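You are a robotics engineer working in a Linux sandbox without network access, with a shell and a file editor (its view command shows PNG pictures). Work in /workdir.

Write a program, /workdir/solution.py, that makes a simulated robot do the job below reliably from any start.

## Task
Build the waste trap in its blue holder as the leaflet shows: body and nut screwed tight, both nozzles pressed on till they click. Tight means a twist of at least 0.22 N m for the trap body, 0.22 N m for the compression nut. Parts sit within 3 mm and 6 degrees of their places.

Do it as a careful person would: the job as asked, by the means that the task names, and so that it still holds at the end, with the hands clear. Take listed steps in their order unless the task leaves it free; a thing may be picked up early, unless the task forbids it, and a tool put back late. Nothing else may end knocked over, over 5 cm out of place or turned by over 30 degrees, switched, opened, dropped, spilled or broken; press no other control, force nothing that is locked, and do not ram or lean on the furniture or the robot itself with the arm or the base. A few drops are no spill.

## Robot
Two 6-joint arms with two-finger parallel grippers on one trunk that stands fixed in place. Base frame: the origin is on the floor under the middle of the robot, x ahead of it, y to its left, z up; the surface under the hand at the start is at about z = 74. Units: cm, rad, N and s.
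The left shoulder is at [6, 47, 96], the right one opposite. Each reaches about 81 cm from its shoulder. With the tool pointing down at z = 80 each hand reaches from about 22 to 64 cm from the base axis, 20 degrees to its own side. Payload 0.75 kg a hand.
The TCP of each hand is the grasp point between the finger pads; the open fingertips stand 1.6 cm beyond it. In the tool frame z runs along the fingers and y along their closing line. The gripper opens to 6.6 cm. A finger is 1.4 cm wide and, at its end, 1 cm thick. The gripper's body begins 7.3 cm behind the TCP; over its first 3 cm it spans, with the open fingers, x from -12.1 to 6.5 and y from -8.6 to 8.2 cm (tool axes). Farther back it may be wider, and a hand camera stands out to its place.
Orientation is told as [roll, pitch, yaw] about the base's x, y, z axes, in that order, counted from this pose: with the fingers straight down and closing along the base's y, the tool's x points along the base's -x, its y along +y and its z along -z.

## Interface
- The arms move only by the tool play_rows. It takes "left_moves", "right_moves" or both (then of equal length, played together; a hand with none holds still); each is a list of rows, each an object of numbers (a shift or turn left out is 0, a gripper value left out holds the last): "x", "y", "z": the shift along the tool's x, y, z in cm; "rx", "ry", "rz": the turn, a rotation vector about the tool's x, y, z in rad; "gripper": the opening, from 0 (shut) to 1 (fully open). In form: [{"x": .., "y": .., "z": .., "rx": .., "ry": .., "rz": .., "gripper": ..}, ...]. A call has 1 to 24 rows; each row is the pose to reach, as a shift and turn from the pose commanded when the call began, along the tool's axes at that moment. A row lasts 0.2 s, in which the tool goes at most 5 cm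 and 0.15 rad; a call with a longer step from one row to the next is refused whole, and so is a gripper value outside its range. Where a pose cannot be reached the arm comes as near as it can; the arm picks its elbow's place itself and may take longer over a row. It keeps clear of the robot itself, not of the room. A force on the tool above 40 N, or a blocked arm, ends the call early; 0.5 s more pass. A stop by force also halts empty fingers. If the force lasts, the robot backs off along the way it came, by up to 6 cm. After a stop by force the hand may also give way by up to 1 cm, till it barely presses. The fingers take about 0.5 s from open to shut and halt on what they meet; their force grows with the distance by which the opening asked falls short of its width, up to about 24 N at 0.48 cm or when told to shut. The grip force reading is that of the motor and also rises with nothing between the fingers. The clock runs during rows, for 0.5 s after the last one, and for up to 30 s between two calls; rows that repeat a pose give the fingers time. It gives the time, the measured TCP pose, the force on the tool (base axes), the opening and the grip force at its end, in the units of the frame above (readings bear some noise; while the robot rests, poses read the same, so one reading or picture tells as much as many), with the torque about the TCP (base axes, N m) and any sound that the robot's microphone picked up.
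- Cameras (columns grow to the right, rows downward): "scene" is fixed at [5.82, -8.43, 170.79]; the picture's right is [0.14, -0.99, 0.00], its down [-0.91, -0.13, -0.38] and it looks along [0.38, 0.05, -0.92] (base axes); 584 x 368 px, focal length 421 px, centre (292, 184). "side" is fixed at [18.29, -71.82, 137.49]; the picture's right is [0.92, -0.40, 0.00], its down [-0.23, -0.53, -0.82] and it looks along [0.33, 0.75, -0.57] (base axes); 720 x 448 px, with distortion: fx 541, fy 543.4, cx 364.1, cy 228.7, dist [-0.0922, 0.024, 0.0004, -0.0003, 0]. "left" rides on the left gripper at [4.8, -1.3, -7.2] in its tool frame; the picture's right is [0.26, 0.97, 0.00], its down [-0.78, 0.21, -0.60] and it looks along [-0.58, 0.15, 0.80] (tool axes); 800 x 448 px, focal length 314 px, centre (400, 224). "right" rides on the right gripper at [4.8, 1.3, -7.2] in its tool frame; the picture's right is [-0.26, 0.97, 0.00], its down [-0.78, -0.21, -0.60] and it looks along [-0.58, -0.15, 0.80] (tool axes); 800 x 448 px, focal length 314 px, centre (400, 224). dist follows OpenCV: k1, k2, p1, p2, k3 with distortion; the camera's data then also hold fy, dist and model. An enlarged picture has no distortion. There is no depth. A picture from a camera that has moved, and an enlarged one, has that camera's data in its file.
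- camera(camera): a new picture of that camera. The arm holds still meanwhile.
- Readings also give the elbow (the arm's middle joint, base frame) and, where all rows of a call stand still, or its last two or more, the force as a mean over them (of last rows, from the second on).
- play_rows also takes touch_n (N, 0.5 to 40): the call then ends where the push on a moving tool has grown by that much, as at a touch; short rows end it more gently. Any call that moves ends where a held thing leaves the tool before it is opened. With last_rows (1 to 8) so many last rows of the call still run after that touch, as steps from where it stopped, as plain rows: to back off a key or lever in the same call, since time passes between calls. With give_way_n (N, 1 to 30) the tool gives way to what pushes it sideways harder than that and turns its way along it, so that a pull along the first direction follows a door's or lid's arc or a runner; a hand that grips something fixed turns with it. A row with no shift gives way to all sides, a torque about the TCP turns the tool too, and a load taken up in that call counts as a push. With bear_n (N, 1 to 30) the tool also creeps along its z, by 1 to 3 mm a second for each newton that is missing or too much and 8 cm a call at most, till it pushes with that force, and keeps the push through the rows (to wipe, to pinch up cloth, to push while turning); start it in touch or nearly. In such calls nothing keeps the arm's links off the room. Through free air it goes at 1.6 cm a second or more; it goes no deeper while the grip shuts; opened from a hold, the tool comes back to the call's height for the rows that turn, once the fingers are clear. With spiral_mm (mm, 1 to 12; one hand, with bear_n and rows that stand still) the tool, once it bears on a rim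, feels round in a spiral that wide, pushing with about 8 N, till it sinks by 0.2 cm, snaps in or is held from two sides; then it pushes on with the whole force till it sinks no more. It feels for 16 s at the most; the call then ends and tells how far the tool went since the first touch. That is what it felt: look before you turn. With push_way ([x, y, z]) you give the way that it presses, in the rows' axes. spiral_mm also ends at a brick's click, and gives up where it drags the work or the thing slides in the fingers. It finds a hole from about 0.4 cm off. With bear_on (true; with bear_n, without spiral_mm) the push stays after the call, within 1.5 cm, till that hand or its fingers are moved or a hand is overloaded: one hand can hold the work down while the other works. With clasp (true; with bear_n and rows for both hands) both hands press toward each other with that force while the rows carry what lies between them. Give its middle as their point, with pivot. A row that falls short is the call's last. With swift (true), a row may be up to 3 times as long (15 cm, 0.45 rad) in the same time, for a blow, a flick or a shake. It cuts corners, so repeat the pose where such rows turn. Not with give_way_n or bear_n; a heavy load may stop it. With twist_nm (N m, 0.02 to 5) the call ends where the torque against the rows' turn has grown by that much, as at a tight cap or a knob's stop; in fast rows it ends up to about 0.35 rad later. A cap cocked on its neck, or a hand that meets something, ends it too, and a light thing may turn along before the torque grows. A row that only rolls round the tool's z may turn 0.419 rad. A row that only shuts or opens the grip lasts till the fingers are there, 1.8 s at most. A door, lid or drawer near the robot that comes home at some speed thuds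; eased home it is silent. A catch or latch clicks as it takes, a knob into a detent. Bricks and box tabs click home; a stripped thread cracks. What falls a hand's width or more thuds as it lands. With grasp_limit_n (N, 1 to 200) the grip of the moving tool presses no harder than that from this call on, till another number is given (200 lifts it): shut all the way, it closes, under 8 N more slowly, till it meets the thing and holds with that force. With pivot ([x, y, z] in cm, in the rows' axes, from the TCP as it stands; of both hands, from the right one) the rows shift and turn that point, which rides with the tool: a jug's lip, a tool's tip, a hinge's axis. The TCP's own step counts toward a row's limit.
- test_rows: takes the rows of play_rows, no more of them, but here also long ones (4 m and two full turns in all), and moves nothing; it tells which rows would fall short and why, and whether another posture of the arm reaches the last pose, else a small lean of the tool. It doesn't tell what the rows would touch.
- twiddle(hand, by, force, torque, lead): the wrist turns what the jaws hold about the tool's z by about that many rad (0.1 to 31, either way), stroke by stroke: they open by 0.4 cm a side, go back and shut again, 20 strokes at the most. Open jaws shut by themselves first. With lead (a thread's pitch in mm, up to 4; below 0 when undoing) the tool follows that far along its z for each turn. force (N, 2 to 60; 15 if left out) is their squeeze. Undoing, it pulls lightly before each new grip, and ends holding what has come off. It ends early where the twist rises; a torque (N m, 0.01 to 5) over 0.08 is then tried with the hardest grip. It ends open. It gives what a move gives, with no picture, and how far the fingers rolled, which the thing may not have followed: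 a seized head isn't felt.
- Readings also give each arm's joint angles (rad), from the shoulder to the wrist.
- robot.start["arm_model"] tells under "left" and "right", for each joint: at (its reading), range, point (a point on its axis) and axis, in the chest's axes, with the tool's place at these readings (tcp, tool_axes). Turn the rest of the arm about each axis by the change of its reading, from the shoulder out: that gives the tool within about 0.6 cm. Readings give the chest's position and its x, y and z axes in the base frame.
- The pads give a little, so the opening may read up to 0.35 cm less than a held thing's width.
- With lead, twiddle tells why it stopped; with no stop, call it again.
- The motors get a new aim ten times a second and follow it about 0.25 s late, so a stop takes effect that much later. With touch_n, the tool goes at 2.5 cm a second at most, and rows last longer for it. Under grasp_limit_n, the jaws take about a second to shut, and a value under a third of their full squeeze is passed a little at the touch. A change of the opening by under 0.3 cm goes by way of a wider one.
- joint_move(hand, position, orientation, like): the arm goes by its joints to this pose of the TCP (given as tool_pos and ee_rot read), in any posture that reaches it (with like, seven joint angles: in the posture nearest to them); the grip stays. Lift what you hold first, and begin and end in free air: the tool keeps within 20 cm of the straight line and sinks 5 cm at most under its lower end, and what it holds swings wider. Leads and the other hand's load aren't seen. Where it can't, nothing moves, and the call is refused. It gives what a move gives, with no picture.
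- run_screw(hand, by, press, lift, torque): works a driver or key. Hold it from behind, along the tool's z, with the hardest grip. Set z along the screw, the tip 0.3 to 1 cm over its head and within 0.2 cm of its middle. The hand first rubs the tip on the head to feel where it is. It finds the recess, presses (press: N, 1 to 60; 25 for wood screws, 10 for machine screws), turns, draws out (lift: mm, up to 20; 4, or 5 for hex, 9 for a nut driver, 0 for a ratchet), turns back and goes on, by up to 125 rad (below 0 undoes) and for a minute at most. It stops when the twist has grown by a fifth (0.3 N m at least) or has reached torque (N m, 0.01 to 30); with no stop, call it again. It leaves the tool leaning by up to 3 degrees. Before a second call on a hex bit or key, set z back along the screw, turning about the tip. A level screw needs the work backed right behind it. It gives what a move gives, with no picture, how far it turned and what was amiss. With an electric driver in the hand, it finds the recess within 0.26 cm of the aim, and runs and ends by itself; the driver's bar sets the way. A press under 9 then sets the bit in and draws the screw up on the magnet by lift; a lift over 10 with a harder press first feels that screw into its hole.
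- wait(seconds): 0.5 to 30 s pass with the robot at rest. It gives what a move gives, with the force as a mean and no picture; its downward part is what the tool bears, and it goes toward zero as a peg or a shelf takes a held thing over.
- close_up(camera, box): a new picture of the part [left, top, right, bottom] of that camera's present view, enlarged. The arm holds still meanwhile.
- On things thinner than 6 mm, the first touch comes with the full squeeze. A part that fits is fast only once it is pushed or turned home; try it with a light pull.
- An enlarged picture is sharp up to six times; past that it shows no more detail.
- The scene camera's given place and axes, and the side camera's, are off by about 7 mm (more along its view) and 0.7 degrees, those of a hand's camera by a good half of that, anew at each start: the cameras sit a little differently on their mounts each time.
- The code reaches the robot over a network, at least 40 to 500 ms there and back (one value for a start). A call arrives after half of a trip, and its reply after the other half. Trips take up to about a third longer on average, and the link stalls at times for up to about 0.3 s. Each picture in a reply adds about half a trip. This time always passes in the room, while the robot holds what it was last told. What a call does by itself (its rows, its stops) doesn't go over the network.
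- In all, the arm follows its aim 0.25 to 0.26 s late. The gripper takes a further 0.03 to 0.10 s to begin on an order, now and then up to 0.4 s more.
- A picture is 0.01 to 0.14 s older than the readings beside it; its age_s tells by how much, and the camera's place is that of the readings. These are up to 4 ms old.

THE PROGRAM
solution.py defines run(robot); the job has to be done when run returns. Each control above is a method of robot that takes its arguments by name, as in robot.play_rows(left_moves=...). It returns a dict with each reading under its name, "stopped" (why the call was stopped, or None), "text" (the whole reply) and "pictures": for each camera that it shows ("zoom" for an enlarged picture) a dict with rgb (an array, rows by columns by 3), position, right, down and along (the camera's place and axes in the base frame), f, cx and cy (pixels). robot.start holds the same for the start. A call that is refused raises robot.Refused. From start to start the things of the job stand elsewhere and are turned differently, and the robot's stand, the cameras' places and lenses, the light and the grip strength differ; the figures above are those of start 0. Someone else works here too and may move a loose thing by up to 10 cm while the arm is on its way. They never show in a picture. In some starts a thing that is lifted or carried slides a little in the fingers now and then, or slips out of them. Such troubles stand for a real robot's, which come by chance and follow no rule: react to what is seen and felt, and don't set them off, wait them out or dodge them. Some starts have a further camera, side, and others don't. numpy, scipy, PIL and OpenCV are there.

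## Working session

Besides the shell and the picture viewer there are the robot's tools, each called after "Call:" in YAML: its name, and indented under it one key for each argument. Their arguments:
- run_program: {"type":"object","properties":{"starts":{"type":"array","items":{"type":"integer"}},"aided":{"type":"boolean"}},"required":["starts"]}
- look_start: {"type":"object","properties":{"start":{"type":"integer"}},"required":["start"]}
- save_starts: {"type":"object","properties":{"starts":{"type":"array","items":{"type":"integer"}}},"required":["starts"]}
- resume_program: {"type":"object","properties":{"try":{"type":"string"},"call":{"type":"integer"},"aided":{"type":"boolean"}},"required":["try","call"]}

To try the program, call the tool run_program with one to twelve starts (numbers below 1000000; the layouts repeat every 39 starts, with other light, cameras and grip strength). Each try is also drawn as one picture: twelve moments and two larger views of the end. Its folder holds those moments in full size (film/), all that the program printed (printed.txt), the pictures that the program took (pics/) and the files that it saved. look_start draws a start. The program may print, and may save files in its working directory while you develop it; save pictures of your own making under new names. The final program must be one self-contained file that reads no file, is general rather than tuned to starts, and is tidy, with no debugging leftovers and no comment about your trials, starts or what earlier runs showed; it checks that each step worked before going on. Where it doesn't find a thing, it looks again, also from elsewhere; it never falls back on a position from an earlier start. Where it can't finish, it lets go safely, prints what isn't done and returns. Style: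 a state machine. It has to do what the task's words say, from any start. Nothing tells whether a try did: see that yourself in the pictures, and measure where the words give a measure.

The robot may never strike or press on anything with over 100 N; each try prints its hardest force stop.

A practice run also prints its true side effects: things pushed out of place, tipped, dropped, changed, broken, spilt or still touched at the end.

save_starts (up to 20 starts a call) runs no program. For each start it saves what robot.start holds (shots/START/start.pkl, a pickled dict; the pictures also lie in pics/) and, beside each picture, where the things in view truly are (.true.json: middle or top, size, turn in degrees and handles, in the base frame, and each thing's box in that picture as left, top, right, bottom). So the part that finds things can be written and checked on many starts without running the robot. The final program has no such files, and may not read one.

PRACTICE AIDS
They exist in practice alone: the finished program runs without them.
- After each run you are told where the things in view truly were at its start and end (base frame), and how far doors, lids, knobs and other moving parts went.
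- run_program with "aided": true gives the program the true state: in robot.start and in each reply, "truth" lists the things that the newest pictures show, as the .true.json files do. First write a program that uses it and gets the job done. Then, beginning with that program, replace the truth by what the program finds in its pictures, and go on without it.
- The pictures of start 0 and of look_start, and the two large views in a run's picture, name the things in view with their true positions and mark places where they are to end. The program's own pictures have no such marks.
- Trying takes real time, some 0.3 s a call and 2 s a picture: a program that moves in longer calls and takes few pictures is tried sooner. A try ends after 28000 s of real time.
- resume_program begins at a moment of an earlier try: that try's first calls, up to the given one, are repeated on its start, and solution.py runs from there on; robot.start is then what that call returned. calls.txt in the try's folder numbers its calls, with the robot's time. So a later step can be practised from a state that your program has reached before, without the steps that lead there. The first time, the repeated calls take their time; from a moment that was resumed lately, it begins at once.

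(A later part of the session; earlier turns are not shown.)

```bash
cd /workdir/dev; cat p1_solid.py p2_fit.py
```

```text
# ---------------------------------------------------------------- shapes

(NOTHING, MAT, SLATE, SAGE, WHITE, GREY, YELLOW, RED, GREEN, BLUE, BLACK, STEEL) = range(12)


class Lathe:
    """A piece turned about its z axis. The profile runs outward along the foot, up, and in again."""

    def __init__(self, profile, paint, at=None):
        self.paint, self.at = paint, np.eye(4) if at is None else at
        profile = np.array(profile, float)
        self.a, self.b = profile, np.roll(profile, -1, axis=0)
        run = self.b - self.a
        self.normal = unit(np.stack([run[:, 1], -run[:, 0]], axis=1))
        self.real = np.maximum(self.a[:, 0], self.b[:, 0]) > 1e-6
        ring = [[np.cos(t), np.sin(t)] for t in np.arange(12) * np.pi / 6]
        line = np.vstack([np.linspace(a, b, int(np.linalg.norm(b - a) / 2.5) + 2)[:-1] for a, b in zip(self.a, self.b)])
        self.corners = carry(self.at, [[r * c, r * s, z] for r, z in line for c, s in ring])

    def cast(self, eye, rays):
        """Distance to the first hit of each ray, and the surface normal there."""
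        o, d = carry(inverse(self.at), eye), rays @ self.at[:3, :3]
        a, b, n = self.a[self.real], self.b[self.real], self.normal[self.real]
        flat = np.abs(n[:, 0]) < 1e-6
        slope = -n[:, 1] / np.where(flat, 1, n[:, 0])
        r0, dr = a[:, 0] + slope * (o[2] - a[:, 1]), slope * d[:, 2:]
        dd, od = (d[:, :2] ** 2).sum(axis=1, keepdims=True), (d[:, :2] @ o[:2])[:, None]
        A, B, C = dd - dr * dr, od - r0 * dr, o[:2] @ o[:2] - r0 * r0
        with np.errstate(all="ignore"):
            t = (-B - np.sign(n[:, 0]) * np.sqrt(B * B - A * C)) / A
            t = np.where(flat, (a[:, 1] - o[2]) / d[:, 2:], t)
            r, z = np.sqrt(o[:2] @ o[:2] + 2 * od * t + dd * t * t), o[2] + t * d[:, 2:]
            run = b - a
            share = ((r - a[:, 0]) * run[:, 0] + (z - a[:, 1]) * run[:, 1]) / (run ** 2).sum(axis=1)
            on = np.abs((r - a[:, 0]) * n[:, 0] + (z - a[:, 1]) * n[:, 1]) < 1e-3
            t = np.where(on & (share >= 0) & (share <= 1) & (t > 0), t, np.inf)
        k = t.argmin(axis=1)
        t = t[np.arange(len(k)), k]
        out = unit((o + np.where(np.isfinite(t), t, 0)[:, None] * d)[:, :2])
        return t, np.column_stack([out * n[k, :1], n[k, 1]]) @ self.at[:3, :3].T

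    def distance(self, points):
        """How far points are from the piece, with its hollows filled."""
        local, outer = carry(inverse(self.at), points), self.normal[:, 0] > 0.05
        a, b = self.a[outer], self.b[outer]
        beside = np.hypot(local[:, :1], local[:, 1:2]) - np.maximum(a[:, 0], b[:, 0])
        beyond = np.maximum(a[:, 1] - local[:, 2:], local[:, 2:] - b[:, 1])
        inside = np.minimum(np.maximum(beside, beyond), 0)
        return (np.hypot(np.maximum(beside, 0), np.maximum(beyond, 0)) + inside).min(axis=1)

    def edges(self, eye, gap):
        """Points and tangents along the creases and outlines that may show from eye."""
        o = carry(inverse(self.at), eye)
        far, bearing = np.hypot(o[0], o[1]) + 1e-9, np.arctan2(o[1], o[0])
        points, tangents = [], []
        for i, ((r, z), n, before) in enumerate(zip(self.a, self.normal, np.roll(self.normal, 1, axis=0))):
            if r > 1e-6:
                count = int(np.clip(2 * np.pi * r / gap, 10, 72))
                t = (np.arange(count) + 0.5) * 2 * np.pi / count
                outward = far * np.cos(t) - r
                front, front_before = (m[0] * outward + m[1] * (o[2] - z) > 0 for m in (n, before))
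                t = bearing + t[(front | front_before) if n @ before < 0.6 else (front != front_before)]
                points.append(np.column_stack([r * np.cos(t), r * np.sin(t), np.full(len(t), z)]))
                tangents.append(np.column_stack([-np.sin(t), np.cos(t), 0 * t]))
            run = self.b[i] - self.a[i]
            count = int(min(np.hypot(*run) / gap + 0.5, 24))
            if n[0] > 0.05 and count and abs(c := (r - n[1] * (o[2] - z) / n[0]) / far) < 1:
                rz = self.a[i] + np.outer((np.arange(count) + 0.5) / count, run)
                for t in (bearing + np.arccos(c), bearing - np.arccos(c)):
                    spin = np.array([[np.cos(t), np.sin(t), 0], [0, 0, 1]])
                    points.append(rz @ spin)
                    tangents.append(np.tile(unit(run @ spin), (count, 1)))
        return carry(self.at, np.vstack(points)), np.vstack(tangents) @ self.at[:3, :3].T


class Block:
    """A convex piece with flat faces. With lines, only these pairs of corners count as its edges."""

    def __init__(self, corners, paint, lines=None):
        self.paint, self.corners = paint, np.array(corners, float)
        hull = ConvexHull(self.corners)
        planes = hull.equations
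        self.planes = planes[np.unique(planes.round(5) + 0.0, axis=0, return_index=True)[1]]
        if lines is None:
            lines = sorted({tuple(sorted(set(hull.simplices[i]) & set(hull.simplices[j])))
                            for i, near in enumerate(hull.neighbors) for j in near
                            if planes[i, :3] @ planes[j, :3] < 0.995})
        self.lines = [self.corners[list(ends)] for ends in lines]

    def cast(self, eye, rays):
        toward, height = rays @ self.planes[:, :3].T, self.planes[:, :3] @ eye + self.planes[:, 3]
        with np.errstate(all="ignore"):
            t = -height / toward
        enter = np.where(toward < 0, t, -np.inf)
        first, last = enter.max(axis=1), np.where(toward >= 0, t, np.inf).min(axis=1)
        return np.where((first <= last) & (first > 0), first, np.inf), self.planes[enter.argmax(axis=1), :3]

    def distance(self, points):
        return (points @ self.planes[:, :3].T + self.planes[:, 3]).max(axis=1)

    def edges(self, eye, gap):
        points, tangents = [np.zeros((0, 3))], [np.zeros((0, 3))]
        for a, b in self.lines:
            count = int(min(np.linalg.norm(b - a) / gap + 0.4, 40))
            points.append(a + np.outer((np.arange(count) + 0.5) / max(count, 1), b - a))
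            tangents.append(np.tile(unit(b - a), (count, 1)))
        return np.vstack(points), np.vstack(tangents)


def prism(outline, low, high, paint, lines=None):
    return Block([[x, y, z] for z in (low, high) for x, y in outline], paint, lines)


def box(x0, x1, y0, y1, low, high, paint, lines=None):
    return prism([(x0, y0), (x1, y0), (x1, y1), (x0, y1)], low, high, paint, lines)


def hexagon(radius):
    return [(radius * np.cos(t), radius * np.sin(t)) for t in np.arange(6) * np.pi / 3]


class Solid:
    """A rigid thing made of pieces."""

    def __init__(self, *pieces):
        self.pieces = pieces
        self.corners = np.vstack([piece.corners for piece in pieces])
        self.balls = []
        for piece in pieces:
            middle = (piece.corners.min(axis=0) + piece.corners.max(axis=0)) / 2
            self.balls.append((middle, 1.05 * np.linalg.norm(piece.corners - middle, axis=1).max()))
        self.middle = (self.corners.min(axis=0) + self.corners.max(axis=0)) / 2
        self.radius = np.linalg.norm(self.corners - self.middle, axis=1).max()

    def edges(self, eye, gap):
        points, tangents = zip(*(piece.edges(eye, gap) for piece in self.pieces))
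        return np.vstack(points), np.vstack(tangents)


def cast(placed, eye, rays):
    """What unit rays from eye meet among (solid, pose) pairs: distance, normal, paint and index."""
    n = len(rays)
    depth, normal, paint, index = np.full(n, np.inf), np.zeros((n, 3)), np.zeros(n, int), np.full(n, -1)
    for k, (solid, T) in enumerate(placed):
        o, d = carry(inverse(T), eye), rays @ T[:3, :3]
        for piece, (middle, radius) in zip(solid.pieces, solid.balls):
            to = middle - o
            outside = to @ to - radius ** 2
            near = np.flatnonzero(d @ to > (np.sqrt(outside) if outside > 0 else -np.inf))
            if len(near):
                t, facing = piece.cast(o, d[near])
                first = t < depth[near]
                near = near[first]
                depth[near], normal[near] = t[first], facing[first] @ T[:3, :3].T
                paint[near], index[near] = piece.paint, k
    return depth, normal, paint, index


# ---------------------------------------------------------------- fitting shapes to pictures

class Frame:
    """A pose on a parent frame, or in the base frame. With a solid, it is a thing in the room.

    Its spread tells how far a fit may move it from its mean. With no spread it is fixed."""

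    def __init__(self, local, parent=None, solid=None):
        self.local, self.parent, self.solid, self.fitted_spread = local, parent, solid, None
        self.believe(None)

    @property
    def T(self):
        return self.parent.T @ self.local if self.parent else self.local

    def chain(self):
        return self.parent.chain() + [self] if self.parent else [self]

    def hang(self, parent):
        """Makes the frame ride on another one from now on, where it is."""
        self.local, self.parent = inverse(parent.T) @ self.T if parent else self.T, parent
        self.believe(None)

    def believe(self, spread):
        """Takes six standard deviations in the frame's own axes, or their covariance."""
        self.mean = self.local
        self.spread = np.diag(np.square(spread)) if np.ndim(spread) == 1 else spread

    def drift(self):
        return twist(inverse(self.mean) @ self.local)


# For each paint: the range of its log brightness, its two tints, and how far these scatter.
PAINTS = {
    MAT: (4.2, 4.8, 0.103, -0.006, 0.015),
    SLATE: (3.7, 4.7, -0.083, -0.003, 0.02),
    SAGE: (4.4, 5.1, 0.005, 0.028, 0.01),
    WHITE: (4.75, 5.6, 0.038, 0.002, 0.014),
    GREY: (4.1, 4.95, 0.007, -0.002, 0.013),
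    YELLOW: (4.3, 5.2, 0.36, 0.073, 0.045),
    RED: (3.8, 4.8, 0.36, -0.14, 0.05),
    GREEN: (3.7, 4.7, -0.083, 0.225, 0.05),
    BLUE: (3.4, 4.8, -0.31, -0.05, 0.06),
    BLACK: (2.0, 4.0, 0.03, 0.003, 0.025),
    STEEL: (4.7, 5.7, 0.01, 0.0, 0.03),
}
MAT_COLOUR = np.array([112.0, 94.0, 80.0])
USUAL_LIGHT = {MAT: 4.62, SLATE: 4.35, SAGE: 4.9, WHITE: 5.08}


def shades(rgb):
    """Log brightness and two tints of colours."""
    r, g, b = np.moveaxis(rgb, -1, 0)
    total = r + g + b + 24
    return np.stack([np.log(total / 3), (r - b) / total, (g - (r + b) / 2) / total], axis=-1)


def likeness(shade, paint, shadow=0.0):
    """From 0 to 1: how well shades suit a paint, which may lie in so deep a shadow."""
    low, high, a, b, scatter = PAINTS[paint]
    off = ((np.maximum(low - shadow - shade[..., 0], 0) + np.maximum(shade[..., 0] - high, 0)) / 0.15) ** 2
    off = off + ((shade[..., 1] - a) ** 2 + 2 * (shade[..., 2] - b) ** 2) / scatter ** 2
    return 1 / (1 + (off / 5) ** 2)


class View:
    """A picture and the frame of its camera. The gains undo that camera's brightness and colour cast."""

    def __init__(self, picture, camera, gains=(1, 1, 1)):
        self.camera, self.f = camera, picture["f"]
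        self.centre = np.array([picture["cx"], picture["cy"]]) - 0.5
        self.rgb = cv2.GaussianBlur(picture["rgb"] * np.float32(gains), (0, 0), 0.6)
        self.size = np.array(self.rgb.shape[1::-1])
        self.shade, self.maps = shades(self.rgb), {}

    def expose(self, room):
        """Brings the picture to the brightness that the paints of the known things usually have."""
        pixels = np.mgrid[8:self.size[0]:20, 8:self.size[1]:20].reshape(2, -1).T
        paint = cast([(thing.solid, thing.T) for thing in room], self.camera.T[:3, 3], self.rays(pixels))[2]
        light = lookup(self.shade, pixels)[:, 0]
        lack = np.concatenate([np.zeros(9)] + [usual - light[paint == known] for known, usual in USUAL_LIGHT.items()])
        self.rgb = self.rgb * np.float32(np.exp(np.clip(np.median(lack), -0.5, 0.5)))
        self.shade, self.maps = shades(self.rgb), {}

    def map(self, paint, blur=0):
        """Where the picture has that paint."""
        if (paint, blur) not in self.maps:
            self.maps[paint, blur] = (cv2.GaussianBlur(self.map(paint), (0, 0), blur) if blur
                                      else likeness(self.shade, paint).astype(np.float32))
        return self.maps[paint, blur]

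    def project(self, points):
        local = carry(inverse(self.camera.T), points)
        return self.centre + self.f * local[..., :2] / np.maximum(local[..., 2:], 1e-3)

    def rays(self, pixels):
        local = np.column_stack([(pixels - self.centre) / self.f, np.ones(len(pixels))])
        return unit(local) @ self.camera.T[:3, :3].T

    def holds(self, pixels, margin=3):
        return ((pixels > margin) & (pixels < self.size - 1 - margin)).all(axis=-1)


def camera_pose(picture):
    axes = np.column_stack([picture[k] for k in ("right", "down", "along")])
    return pose(picture["position"], Rotation.from_matrix(axes).as_matrix())


def lookup(image, pixels):
    """The image's values at any array of pixels, with the channels last."""
    count = pixels.size // 2
    flat = np.zeros((count // 256 + 1, 256, 2), np.float32)
    flat.reshape(-1, 2)[:count] = pixels.reshape(-1, 2)
    found = cv2.remap(image, flat, None, cv2.INTER_LINEAR, borderMode=cv2.BORDER_REPLICATE)
    found = found.reshape(flat.size // 2, -1)
    return found[:count].reshape(*pixels.shape[:-1], found.shape[1])


class Outline:
    """Points on the edges of one thing that a view should show, and where it does show them."""

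    def __init__(self, view, thing, room, spacing=7.0):
        self.view, self.thing = view, thing
        T, eye = thing.T, view.camera.T[:3, 3]
        self.eye = carry(inverse(T), eye)
        self.gap = spacing * np.linalg.norm(self.eye - thing.solid.middle) / view.f
        points, tangents = thing.solid.edges(self.eye, self.gap)
        pixels = view.project(carry(T, points))
        self.kept = np.flatnonzero(view.holds(pixels))
        self.points, self.pixels = points[self.kept], pixels[self.kept]
        if not len(self.kept):
            return
        along = unit(view.project(carry(T, self.points + 0.01 * tangents[self.kept])) - self.pixels)
        self.across = np.column_stack([-along[:, 1], along[:, 0]])
        sides = np.vstack([self.pixels + s * self.across for s in (0, -1.0, 1.0)])
        depth, normal, paint, index = (a.reshape(3, len(along), *a.shape[1:]) for a in
                                       cast([(t.solid, t.T) for t in room], eye, view.rays(sides)))
        own = np.linalg.norm(carry(T, self.points) - eye, axis=1)
        depth = np.minimum(depth, 1e4)
        mine = index[1:] == room.index(thing)
        shows = (depth[0] > own - 0.15) & mine.any(axis=0) & (mine | (depth[1:] > own - 0.3)).all(axis=0)
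        step = ((paint[1] != paint[2]) | (np.abs(depth[1] - depth[2]) > 0.4 + 6 * own / view.f)
                | ((normal[1] * normal[2]).sum(axis=1) < 0.6))
        good = shows & step
        self.kept, self.points, self.pixels = self.kept[good], self.points[good], self.pixels[good]
        flip = (~mine[0] | (mine[1] & (depth[2] < depth[1])))[good, None]
        self.across = np.where(flip, -self.across[good], self.across[good])
        self.inside, self.outside = np.where(flip, paint[:0:-1, good].T, paint[1:, good].T).T

    def __len__(self):
        return len(self.kept)

    def search(self, reach):
        """Finds the likeliest edges within reach pixels across each point."""
        steps = np.arange(-reach - 3, reach + 3.01, 0.5)
        line = self.pixels[:, None] + steps[:, None] * self.across[:, None]
        along = self.across[:, None, ::-1] * [1, -1]
        colour = sum(lookup(self.view.rgb, line + s * along) for s in (-1.2, 0, 1.2)) / 3
        change = colour[:, 2:] - colour[:, :-2]
        grey = change.mean(axis=2, keepdims=True)
        strength = np.sqrt(grey[..., 0] ** 2 + 3 * ((change - grey) ** 2).sum(axis=2))
        left, middle, right = strength[:, 4:-6], strength[:, 5:-5], strength[:, 6:-4]
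        peak = (middle > left) & (middle >= right)
        offset = steps[6:-6] + 0.25 * (left - right) / np.minimum(left - 2 * middle + right, -1e-6) * peak
        score = peak * middle ** 2 / (middle ** 2 + 4.0 ** 2) * (middle / strength.max(axis=1, keepdims=True).clip(1e-3)) ** 0.5
        shade = shades(colour)
        for paint in set(self.inside):
            rows = self.inside == paint
            inner, outer, hollow = (likeness(shade[rows, k:k - 12], paint, shadow)
                                    for k, shadow in ((1, 0.8 * (paint == GREY)), (11, 0.0), (11, 1.5)))
            apart = (self.outside[rows] != paint)[:, None]
            score[rows] *= (0.05 + 0.95 * inner) * np.where(apart, 1 - 0.7 * outer, 0.05 + 0.65 * hollow)
        score *= self.view.holds(line[:, 6:-6], 1)
        best = np.argsort(-score, axis=1)[:, :4]
        self.offsets, self.scores = np.take_along_axis(offset, best, 1), np.take_along_axis(score, best, 1)

    def misfit(self, tolerance):
        """Each point's distance from its best edge, and the weight that it deserves."""
        moved = ((self.view.project(carry(self.thing.T, self.points)) - self.pixels) * self.across).sum(axis=1)
        miss = moved[:, None] - self.offsets
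        weight = self.scores / (1 + (miss / tolerance) ** 2) ** 2
        best = np.arange(len(miss)), weight.argmax(axis=1)
        return miss[best], weight[best]

    def local(self):
        return carry(inverse(self.view.camera.T) @ self.thing.T, self.points)

    def pull(self):
        """How each point's pixel moves across its edge as the point moves before the camera."""
        local = self.local()
        slant = (self.across * local[:, :2]).sum(axis=1) / local[:, 2]
        return np.column_stack([self.across, -slant]) * (self.view.f / local[:, 2:])

    def motions(self):
        """For each loose frame, how its six freedoms move each point before the camera."""
        local, found = self.local(), {}
        for end, sign in ((self.thing, 1), (self.view.camera, -1)):
            for frame in loose_frames([end]):
                T = inverse(self.view.camera.T) @ frame.T
                axes = np.broadcast_to(T[:3, :3].T, (len(local), 3, 3))
                motion = np.concatenate([axes, np.cross(axes, (local - T[:3, 3])[:, None])], axis=1)
                found[frame] = found.get(frame, 0) + sign * motion
        return found

    def slopes(self):
        pull = self.pull()
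        return {frame: np.einsum("nij,nj->ni", motion, pull) for frame, motion in self.motions().items()}


def loose_frames(ends):
    return list(dict.fromkeys(frame for end in ends for frame in end.chain() if frame.spread is not None))


def adjust(outlines, frames, tolerance, noise=1.5):
    """One Gauss-Newton step of the frames toward the edges found and toward their beliefs."""
    place = {frame: slice(6 * i, 6 * i + 6) for i, frame in enumerate(frames)}
    H, g = np.zeros((6 * len(frames),) * 2), np.zeros(6 * len(frames))
    for frame, at in place.items():
        H[at, at] = np.linalg.inv(frame.spread)
        g[at] = H[at, at] @ frame.drift()
    for outline in outlines:
        miss, weight = outline.misfit(tolerance)
        weight = weight / max(noise, tolerance) ** 2
        slopes = {frame: slope for frame, slope in outline.slopes().items() if frame in place}
        for frame, slope in slopes.items():
            g[place[frame]] += slope.T @ (weight * miss)
            for other, other_slope in slopes.items():
                H[place[frame], place[other]] += slope.T @ (weight[:, None] * other_slope)
    covariance = np.linalg.inv(H)
    for frame, at in place.items():
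        frame.local, frame.fitted_spread = frame.local @ untwist(-covariance[at] @ g), covariance[at, at]


def fit(views, things, room, reaches=(10, 5, 3), frames=None):
    """Moves the loose frames until the things' edges lie on those in the views."""
    if frames is None:
        frames = loose_frames([view.camera for view in views] + list(things))
    for reach in reaches:
        outlines = [o for view in views for thing in things if len(o := Outline(view, thing, room))]
        for outline in outlines:
            outline.search(reach)
        for share in (0.7, 0.5, 0.35, 0.25):
            adjust(outlines, frames, max(share * reach, 0.8))


def align(view, things, room, frame, seed=0, blurs=(12, 8, 5, 3, 2), tries=400):
    """Searches one frame's whole spread for the pose that puts the things' outlines on their paints."""
    dice, centre, scatter = np.random.default_rng(seed), np.zeros(6), frame.spread
    for blur in blurs:
        steps = dice.multivariate_normal(centre, scatter, tries, method="eigh")
        steps[0], score = centre, np.zeros(tries)
        for thing in things:
            outline = Outline(view, thing, room, 9.0)
            if not len(outline) or not (rim := outline.inside != outline.outside).any():
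                continue
            local = outline.local()[rim] + np.einsum("ki,nij->knj", steps, outline.motions()[frame][rim])
            pixels = view.centre + view.f * local[..., :2] / np.maximum(local[..., 2:], 0.5)
            for paint in set(outline.inside[rim]):
                rows = outline.inside[rim] == paint
                aside, image = (1 + 0.7 * blur) * outline.across[rim][rows], view.map(paint, blur)
                step = lookup(image, pixels[:, rows] - aside) - lookup(image, pixels[:, rows] + aside)
                score += step.sum(axis=(1, 2)) / np.sqrt(rim.sum() + 10)
        drift = frame.drift() + steps
        best = steps[np.argsort(0.02 * (drift @ np.linalg.inv(frame.spread) * drift).sum(axis=1) - score)[:tries // 16]]
        frame.local = frame.local @ untwist(best[:5].mean(axis=0))
        scatter = 1.5 * np.cov(best.T) + 0.1 * scatter


def guesses(view, things, room, frame, count=3, reach=24, tries=3000):
    """A few different poses within one frame's spread that bring the things' outlines onto edges."""
    steps = np.random.default_rng(0).multivariate_normal(np.zeros(6), frame.spread, tries, method="eigh")
    score, moves = np.zeros(tries), [np.zeros((tries, 1))]
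    for outline in (o for thing in things if len(o := Outline(view, thing, room))):
        outline.search(reach)
        moves.append(steps @ outline.slopes()[frame].T)
        miss = moves[-1][..., None] - outline.offsets
        score += (outline.scores / (1 + (miss / 3) ** 2) ** 2).max(axis=2).sum(axis=1)
    moves, found = np.hstack(moves), []
    for _ in range(count):
        found.append(frame.local @ untwist(steps[best := score.argmax()]))
        score[np.sqrt(np.mean((moves - moves[best]) ** 2, axis=1)) < 3] = -1
    return found
```

```bash
cd /workdir/dev; cat p5_find.py p6_linkage.py
```

```text
# ---------------------------------------------------------------- finding things in pictures

# The turn after which a thing looks the same again; round things have none.
PERIOD = {"holder": np.pi, "board": 2 * np.pi, "leaflet": 2 * np.pi, "bottom": np.pi / 3, "body": 2 * np.pi,
          "pipe": np.pi}
FURNITURE = ("holder", "board", "leaflet")
RINGS = ("seal", "cone", "washer")
FALLEN = 0.64


class Thing(Frame):
    """One thing of the job: loose on the table, riding in a hand, or built in."""

    def __init__(self, name, local, parent=None):
        super().__init__(local, parent, SHAPES[name])
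        self.name, self.paint, self.built, self.sure = name, self.solid.pieces[0].paint, False, False

    @property
    def middle(self):
        return carry(self.T, self.solid.middle)

    def loosen(self, frame, deviations):
        """Sets how far a fit may shift and turn the thing, along and about the axes of that frame."""
        carried = adjoint(inverse(self.T) @ frame) * deviations
        carried[5] *= 1.0 if self.name in PERIOD else 0.02
        self.believe(carried @ carried.T)

    def doubt(self, across, height, tilt, turn):
        """Loosens the thing about the point on which it rests."""
        T = self.T
        if lean(T) > 0.1:
            height, tilt = max(height, min(across / 3, 0.3)), max(tilt, turn)
        foot = np.r_[carry(T, self.solid.middle * UP)[:2], carry(T, self.solid.corners)[:, 2].min()]
        self.loosen(pose(foot), [across, across, height, tilt, tilt, turn])

    def trust(self):
        """Leaves a fit little freedom with a loose thing, less with a built one, and none with the rest."""
        if self.built:
            self.doubt(0.03, 0.01, 0.003, 0.01)
        elif self.name == "holder" or self.parent:
            self.believe(None)
        else:
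            self.doubt(0.1, 0.01, 0.002, 0.01)


def attitudes(name, tumbled=False):
    """The orientations in which a thing may rest, each with a handicap for being unusual.

    One that has tumbled may lean on something, and is about as likely in one attitude as in another."""
    if name in FURNITURE:
        turns = np.arange(-0.24, 0.25, 0.06)
        return [(rot_z(a + b), 0.03 * b) for a in turns for b in ((0, np.pi) if name == "board" else (0,))]
    upright = [rot_z(a) for a in np.arange(0, PERIOD.get(name, 0.1), np.pi / 12)]
    tilts = [] if name in RINGS else [0.9, np.pi / 2] if name == "pipe" else [np.pi / 2]
    tilts += [0.5, 1.05, 2.1, 2.6] * tumbled
    rolls = {"body": (0, np.pi), "bottom": (0, np.pi / 6)}.get(name, (0,))
    fallen = [rot_z(a) @ rot_x(tilt) @ rot_z(roll) for tilt in tilts for roll in rolls
              for a in np.arange(20) * np.pi / 10]
    inverted = [R @ rot_x(np.pi) for R in upright if name in ("bottom", "body", "cone", "nut", "washer")]
    handicaps = (0.0, 0.03, 0.02) if tumbled else (0.0, 0.08, 0.15)
    return [(R, handicap) for group, handicap in zip((upright, fallen, inverted), handicaps) for R in group]


def support_height(points, room):
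    """The height of the table, or of the board or holder on it, under each point."""
    heights = np.full(len(points), TABLE)
    for thing in room:
        if thing.name in ("holder", "board"):
            local = carry(inverse(thing.T), points)
            for piece in (piece for piece in thing.solid.pieces if isinstance(piece, Block)):
                low, high = piece.corners.min(axis=0), piece.corners.max(axis=0)
                over = ((local[:, :2] > low[:2]) & (local[:, :2] < high[:2])).all(axis=1)
                heights[over] = np.maximum(heights[over], TABLE + high[2])
    return heights


def dropped(name, T, room=()):
    """The pose T moved up or down till the thing rests on what is under it."""
    points = carry(T, SHAPES[name].corners)
    return shifted(T, UP * (support_height(points, room) - points[:, 2]).max())


def cover(view, things):
    """The pixels that the things hide."""
    hidden = np.zeros(view.size[::-1], np.uint8)
    for thing in things:
        for piece in thing.solid.pieces:
            pixels = view.project(carry(thing.T, piece.corners)).clip(-1e4, 1e4)
            cv2.fillConvexPoly(hidden, cv2.convexHull(pixels.round().astype(np.int32)), 1)
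    return hidden


def spots(view, image, solid, low, high):
    """Places over a stretch of the table where the image shows a blot of the solid's size, best first."""
    blur = 0.35 * np.prod(np.ptp(solid.corners, axis=0)[:2]) ** 0.5
    step, margin = blur / 5, 3 * blur
    x, y = np.meshgrid(*(np.arange(a - margin, b + margin, step) for a, b in zip(low, high)))
    grid = np.stack([x, y, np.full(x.shape, TABLE + solid.middle[2])], axis=-1)
    pixels = view.project(grid)
    seen = lookup(image, pixels)[..., 0] * view.holds(pixels, 0)
    blot = cv2.GaussianBlur(seen, (0, 0), 5) - 0.7 * cv2.GaussianBlur(seen, (0, 0), 12)
    peak = (blot == ndimage.maximum_filter(blot, 11)) & (blot > 0.02)
    peak &= ((grid[..., :2] > low) & (grid[..., :2] < high)).all(axis=-1)
    return grid[peak][np.argsort(-blot[peak])]


def grain(image, floor):
    """The direction of an image's edges as a doubled angle, of full length where they are clear."""
    dx, dy = (cv2.Sobel(np.float32(image), -1, *way, scale=0.25).reshape(*image.shape[:2], -1)
              for way in ((1, 0), (0, 1)))
    power = (dx * dx + dy * dy).sum(axis=2) + floor ** 2
    return (dx * dx - dy * dy).sum(axis=2) / power, 2 * (dx * dy).sum(axis=2) / power


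def matches(view, image, name, spot, tumbled):
    """Scores the thing's silhouette in each attitude near a spot: (score, handicap, pose), best first."""
    solid, eye = SHAPES[name], view.camera.T[:3, 3]
    step = np.clip(solid.radius / 20, 0.1, 0.5)
    half, slack = int(solid.radius / step) + 4, int(0.7 * solid.radius / step) + 2
    grid = np.mgrid[-half - slack:half + slack + 1, -half - slack:half + slack + 1].transpose(1, 2, 0)
    grid = spot + step * grid @ swing(UP, spot - eye).T[:2]
    pixels = view.project(grid)
    seen, edges = lookup(image, pixels)[..., 0] * view.holds(pixels, 0), grain(lookup(view.rgb, pixels), 25)
    rays, found = unit(grid[slack:-slack, slack:-slack] - eye).reshape(-1, 3), []
    for R, handicap in attitudes(name, tumbled):
        T = pose(spot - R @ solid.middle, R)
        inside = np.uint8(cast([(solid, T)], eye, rays)[3] == 0).reshape(2 * half + 1, -1)
        around, rim = cv2.dilate(inside, np.ones((7, 7), np.uint8)) - inside, grain(inside, 0.3)
        kernels = [inside / inside.sum() - around / around.sum(), *(rim / np.hypot(*rim).sum())]
        score = sum(cv2.matchTemplate(layer, np.float32(kernel), cv2.TM_CCORR)
                    for layer, kernel in zip([seen, *edges], kernels)) / 2
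        row, column = np.unravel_index(score.argmax(), score.shape)
        ray = grid[row + half, column + half] - eye
        place = eye + ray * (carry(dropped(name, T), solid.middle)[2] - eye[2]) / ray[2]
        found.append((score.max() - handicap, handicap, pose(place - R @ solid.middle, R)))
    return sorted(found, key=lambda match: -match[0])


def agreement(view, thing, room):
    """From 0 to 1: how much of the thing's outline the view bears out."""
    if not len(outline := Outline(view, thing, room, 4.0)):
        return 0.0
    outline.search(3)
    return outline.misfit(2.5)[1].sum() / (len(outline) + 3)


def hexagon_turn(view, bottom, room):
    """By how much the trap bottom must be turned for the edges of its shaded hexagon to lie on those seen."""
    start, turns, scores = bottom.local, np.radians(np.arange(-30, 30, 2)), []
    for turn in turns:
        bottom.local = start @ pose(R=rot_z(turn))
        outline = Outline(view, bottom, room, 2.0)
        low = np.flatnonzero(outline.points[:, 2] < 1.9)
        if len(low) < 10:
            break
        line = outline.pixels[low, None] + np.arange(-2, 2.1, 0.5)[:, None] * outline.across[low, None]
        light = lookup(view.shade, line)[..., 0]
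        scores.append(np.sqrt(np.abs(light[:, 4:] - light[:, :-4]).max(axis=1)).mean())
    bottom.local = start
    return turns[np.argmax(scores)] if len(scores) == len(turns) else 0.0


def seat(view, name, T, room):
    """A thing fitted to the view from a rough pose, resting on what lies under it."""
    ray = carry(T, SHAPES[name].middle) - view.camera.T[:3, 3]
    if name not in FURNITURE:
        T = shifted(T, ray * (dropped(name, T, room)[2, 3] - T[2, 3]) / ray[2])
    thing = Thing(name, T)
    thing.doubt(2.0, *((0.01, 0.001) if name in FURNITURE else (0.2, 0.02)), 0.15)
    widest = max(0.12 * thing.solid.radius * view.f / np.linalg.norm(ray), 5)
    fit([view], [thing], room + [thing], np.geomspace(widest, 2, 3 if widest < 8 else 5), [thing])
    return thing


def find(view, name, low, high, room, tumbled=False, places=6):
    """The likeliest thing of that name over a stretch of the table, and its merit from 0 to 1."""
    solid, best = SHAPES[name], (0.0, None)
    paint = solid.pieces[0].paint
    image = view.map(paint) * (1 - cover(view, [thing for thing in room if thing.paint == paint]))
    middle = np.array([*np.add(low, high) / 2, TABLE + solid.middle[2]])
    for spot in [middle] if name in ("board", "leaflet") else spots(view, image, solid, low, high)[:places]:
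        tried = []
        for score, handicap, T in matches(view, image, name, spot, tumbled):
            if len(tried) == (10 if tumbled else 3) or score < max(best[0] - 0.2, 0.1):
                break
            if not any(T[:3, 2] @ R[:, 2] > 0.8 and (name != "board" or T[:3, 0] @ R[:, 0] > 0) for R in tried):
                tried.append(T[:3, :3])
                thing = seat(view, name, T, room)
                merit = (score + agreement(view, thing, room + [thing]) - handicap) / 2
                best = max(best, (merit, thing), key=lambda result: result[0])
        if best[0] > 0.62:
            break
    return best


def mosaic(whole, tiles):
    """A picture enlarged, with sharp tiles laid into it at its own brightness."""
    zoom = round(tiles[0]["f"] / whole["f"])
    rgb = cv2.resize(np.float32(whole["rgb"]), None, fx=zoom, fy=zoom, interpolation=cv2.INTER_LINEAR)
    joined = dict(whole, rgb=rgb, **{key: zoom * whole[key] for key in ("f", "cx", "cy")})
    for tile in tiles:
        k = joined["f"] / tile["f"]
        onto = np.array([[k, 0, joined["cx"] - 0.5 - k * (tile["cx"] - 0.5)],
                         [0, k, joined["cy"] - 0.5 - k * (tile["cy"] - 0.5)]])
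        laid = cv2.warpAffine(np.float32(tile["rgb"]), onto, rgb.shape[1::-1], borderValue=(-1e6,) * 3)
        there = laid[..., 0] >= 0
        rgb[there] = laid[there] * np.median((rgb[there] + 1) / (laid[there] + 1))
    return joined


def mat_gains(picture, camera, points, hiders=()):
    """The gains that give the brown mat its usual colour in a picture, from points that mostly lie on it."""
    view = View(picture, camera)
    pixels = view.project(points)
    hidden = cv2.dilate(cover(view, hiders), np.ones((15, 15), np.uint8))
    colours = lookup(view.rgb, pixels[view.holds(pixels) & (lookup(hidden, pixels)[:, 0] == 0)])
    shade = shades(colours) / [0.15, 0.015, 0.01]
    alike = (((shade[:, None] - shade) ** 2).sum(axis=2) < 1) & (colours.mean(axis=1) > 55)
    return MAT_COLOUR / colours[alike[alike.sum(axis=1).argmax()]].mean(axis=0)


def spread_points(low, high, gap):
    return np.array([(x, y, TABLE) for x in np.arange(low[0], high[0], gap)
                     for y in np.arange(low[1], high[1], gap)])


# ---------------------------------------------------------------- arm geometry

UPPER_ARM, FOREARM, WRIST = np.array([5.955, 0.0, 30.0]), 30.0, 19.97
DOWN = np.diag([-1.0, 1.0, -1.0])


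def hand_axes(yaw, pitch=0.0):
    """Tool axes with the fingers down, then swung toward the heading yaw by pitch."""
    return rot_z(yaw) @ rot_y(-pitch) @ DOWN


class Linkage:
    """The six joints of one arm."""

    def __init__(self, model, chest):
        self.shoulder = np.array(model["point"][1]) + chest
        self.sense = -np.sign(model["axis"][0][2])
        self.limits = np.delete(np.array(model["range"]), 2, axis=0)

    def chain(self, q):
        """Elbow, wrist and tool pose at joint angles q."""
        R = rot_z(-self.sense * q[0]) @ rot_y(q[1])
        elbow = self.shoulder + R @ UPPER_ARM
        R = R @ rot_y(q[2] - np.pi / 2)
        wrist = elbow + FOREARM * R[:, 0]
        R = R @ rot_x(-self.sense * q[3]) @ rot_y(q[4]) @ rot_x(-self.sense * q[5])
        return elbow, wrist, pose(wrist + WRIST * R[:, 0], R @ rot_y(np.pi / 2))

    def tool(self, q):
        return self.chain(q)[2]

    def solve(self, T):
        """Joint angles for a tool pose, elbow up and wrist bent down, or None beyond reach."""
        w = T[:3, 3] - WRIST * T[:3, 2] - self.shoulder
        upper, span = np.linalg.norm(UPPER_ARM), np.linalg.norm(w)
        if not 12 < span < upper + FOREARM - 0.01:
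            return None
        bearing, r = np.arctan2(w[1], w[0]), np.hypot(w[0], w[1])
        tip = np.arctan2(r, w[2]) - np.arccos((upper ** 2 + span ** 2 - FOREARM ** 2) / (2 * upper * span))
        slope = np.arctan2(upper * np.cos(tip) - w[2], r - upper * np.sin(tip))
        q1 = tip - np.arctan2(UPPER_ARM[0], UPPER_ARM[2])
        W = (rot_z(bearing) @ rot_y(slope)).T @ T[:3, :3] @ rot_y(-np.pi / 2)
        rolls = np.arctan2(W[1, 0], -W[2, 0]), np.arctan2(W[0, 1], W[0, 2])
        return np.array([-self.sense * bearing, q1, slope + np.pi / 2 - q1, -self.sense * rolls[0],
                         np.arccos(np.clip(W[0, 0], -1, 1)), -self.sense * rolls[1]])

    def allows(self, q, margin=0.0):
        """Whether q keeps off the joints' stops, a stretched elbow and a straight wrist."""
        inside = (q > self.limits[:, 0] + 0.03 + margin) & (q < self.limits[:, 1] - 0.03 - margin)
        return inside.all() and q[2] > 0.36 + margin and q[4] > 0.15 + margin

    def bearing(self, p):
        return np.arctan2(p[1] - self.shoulder[1], p[0] - self.shoulder[0])
```

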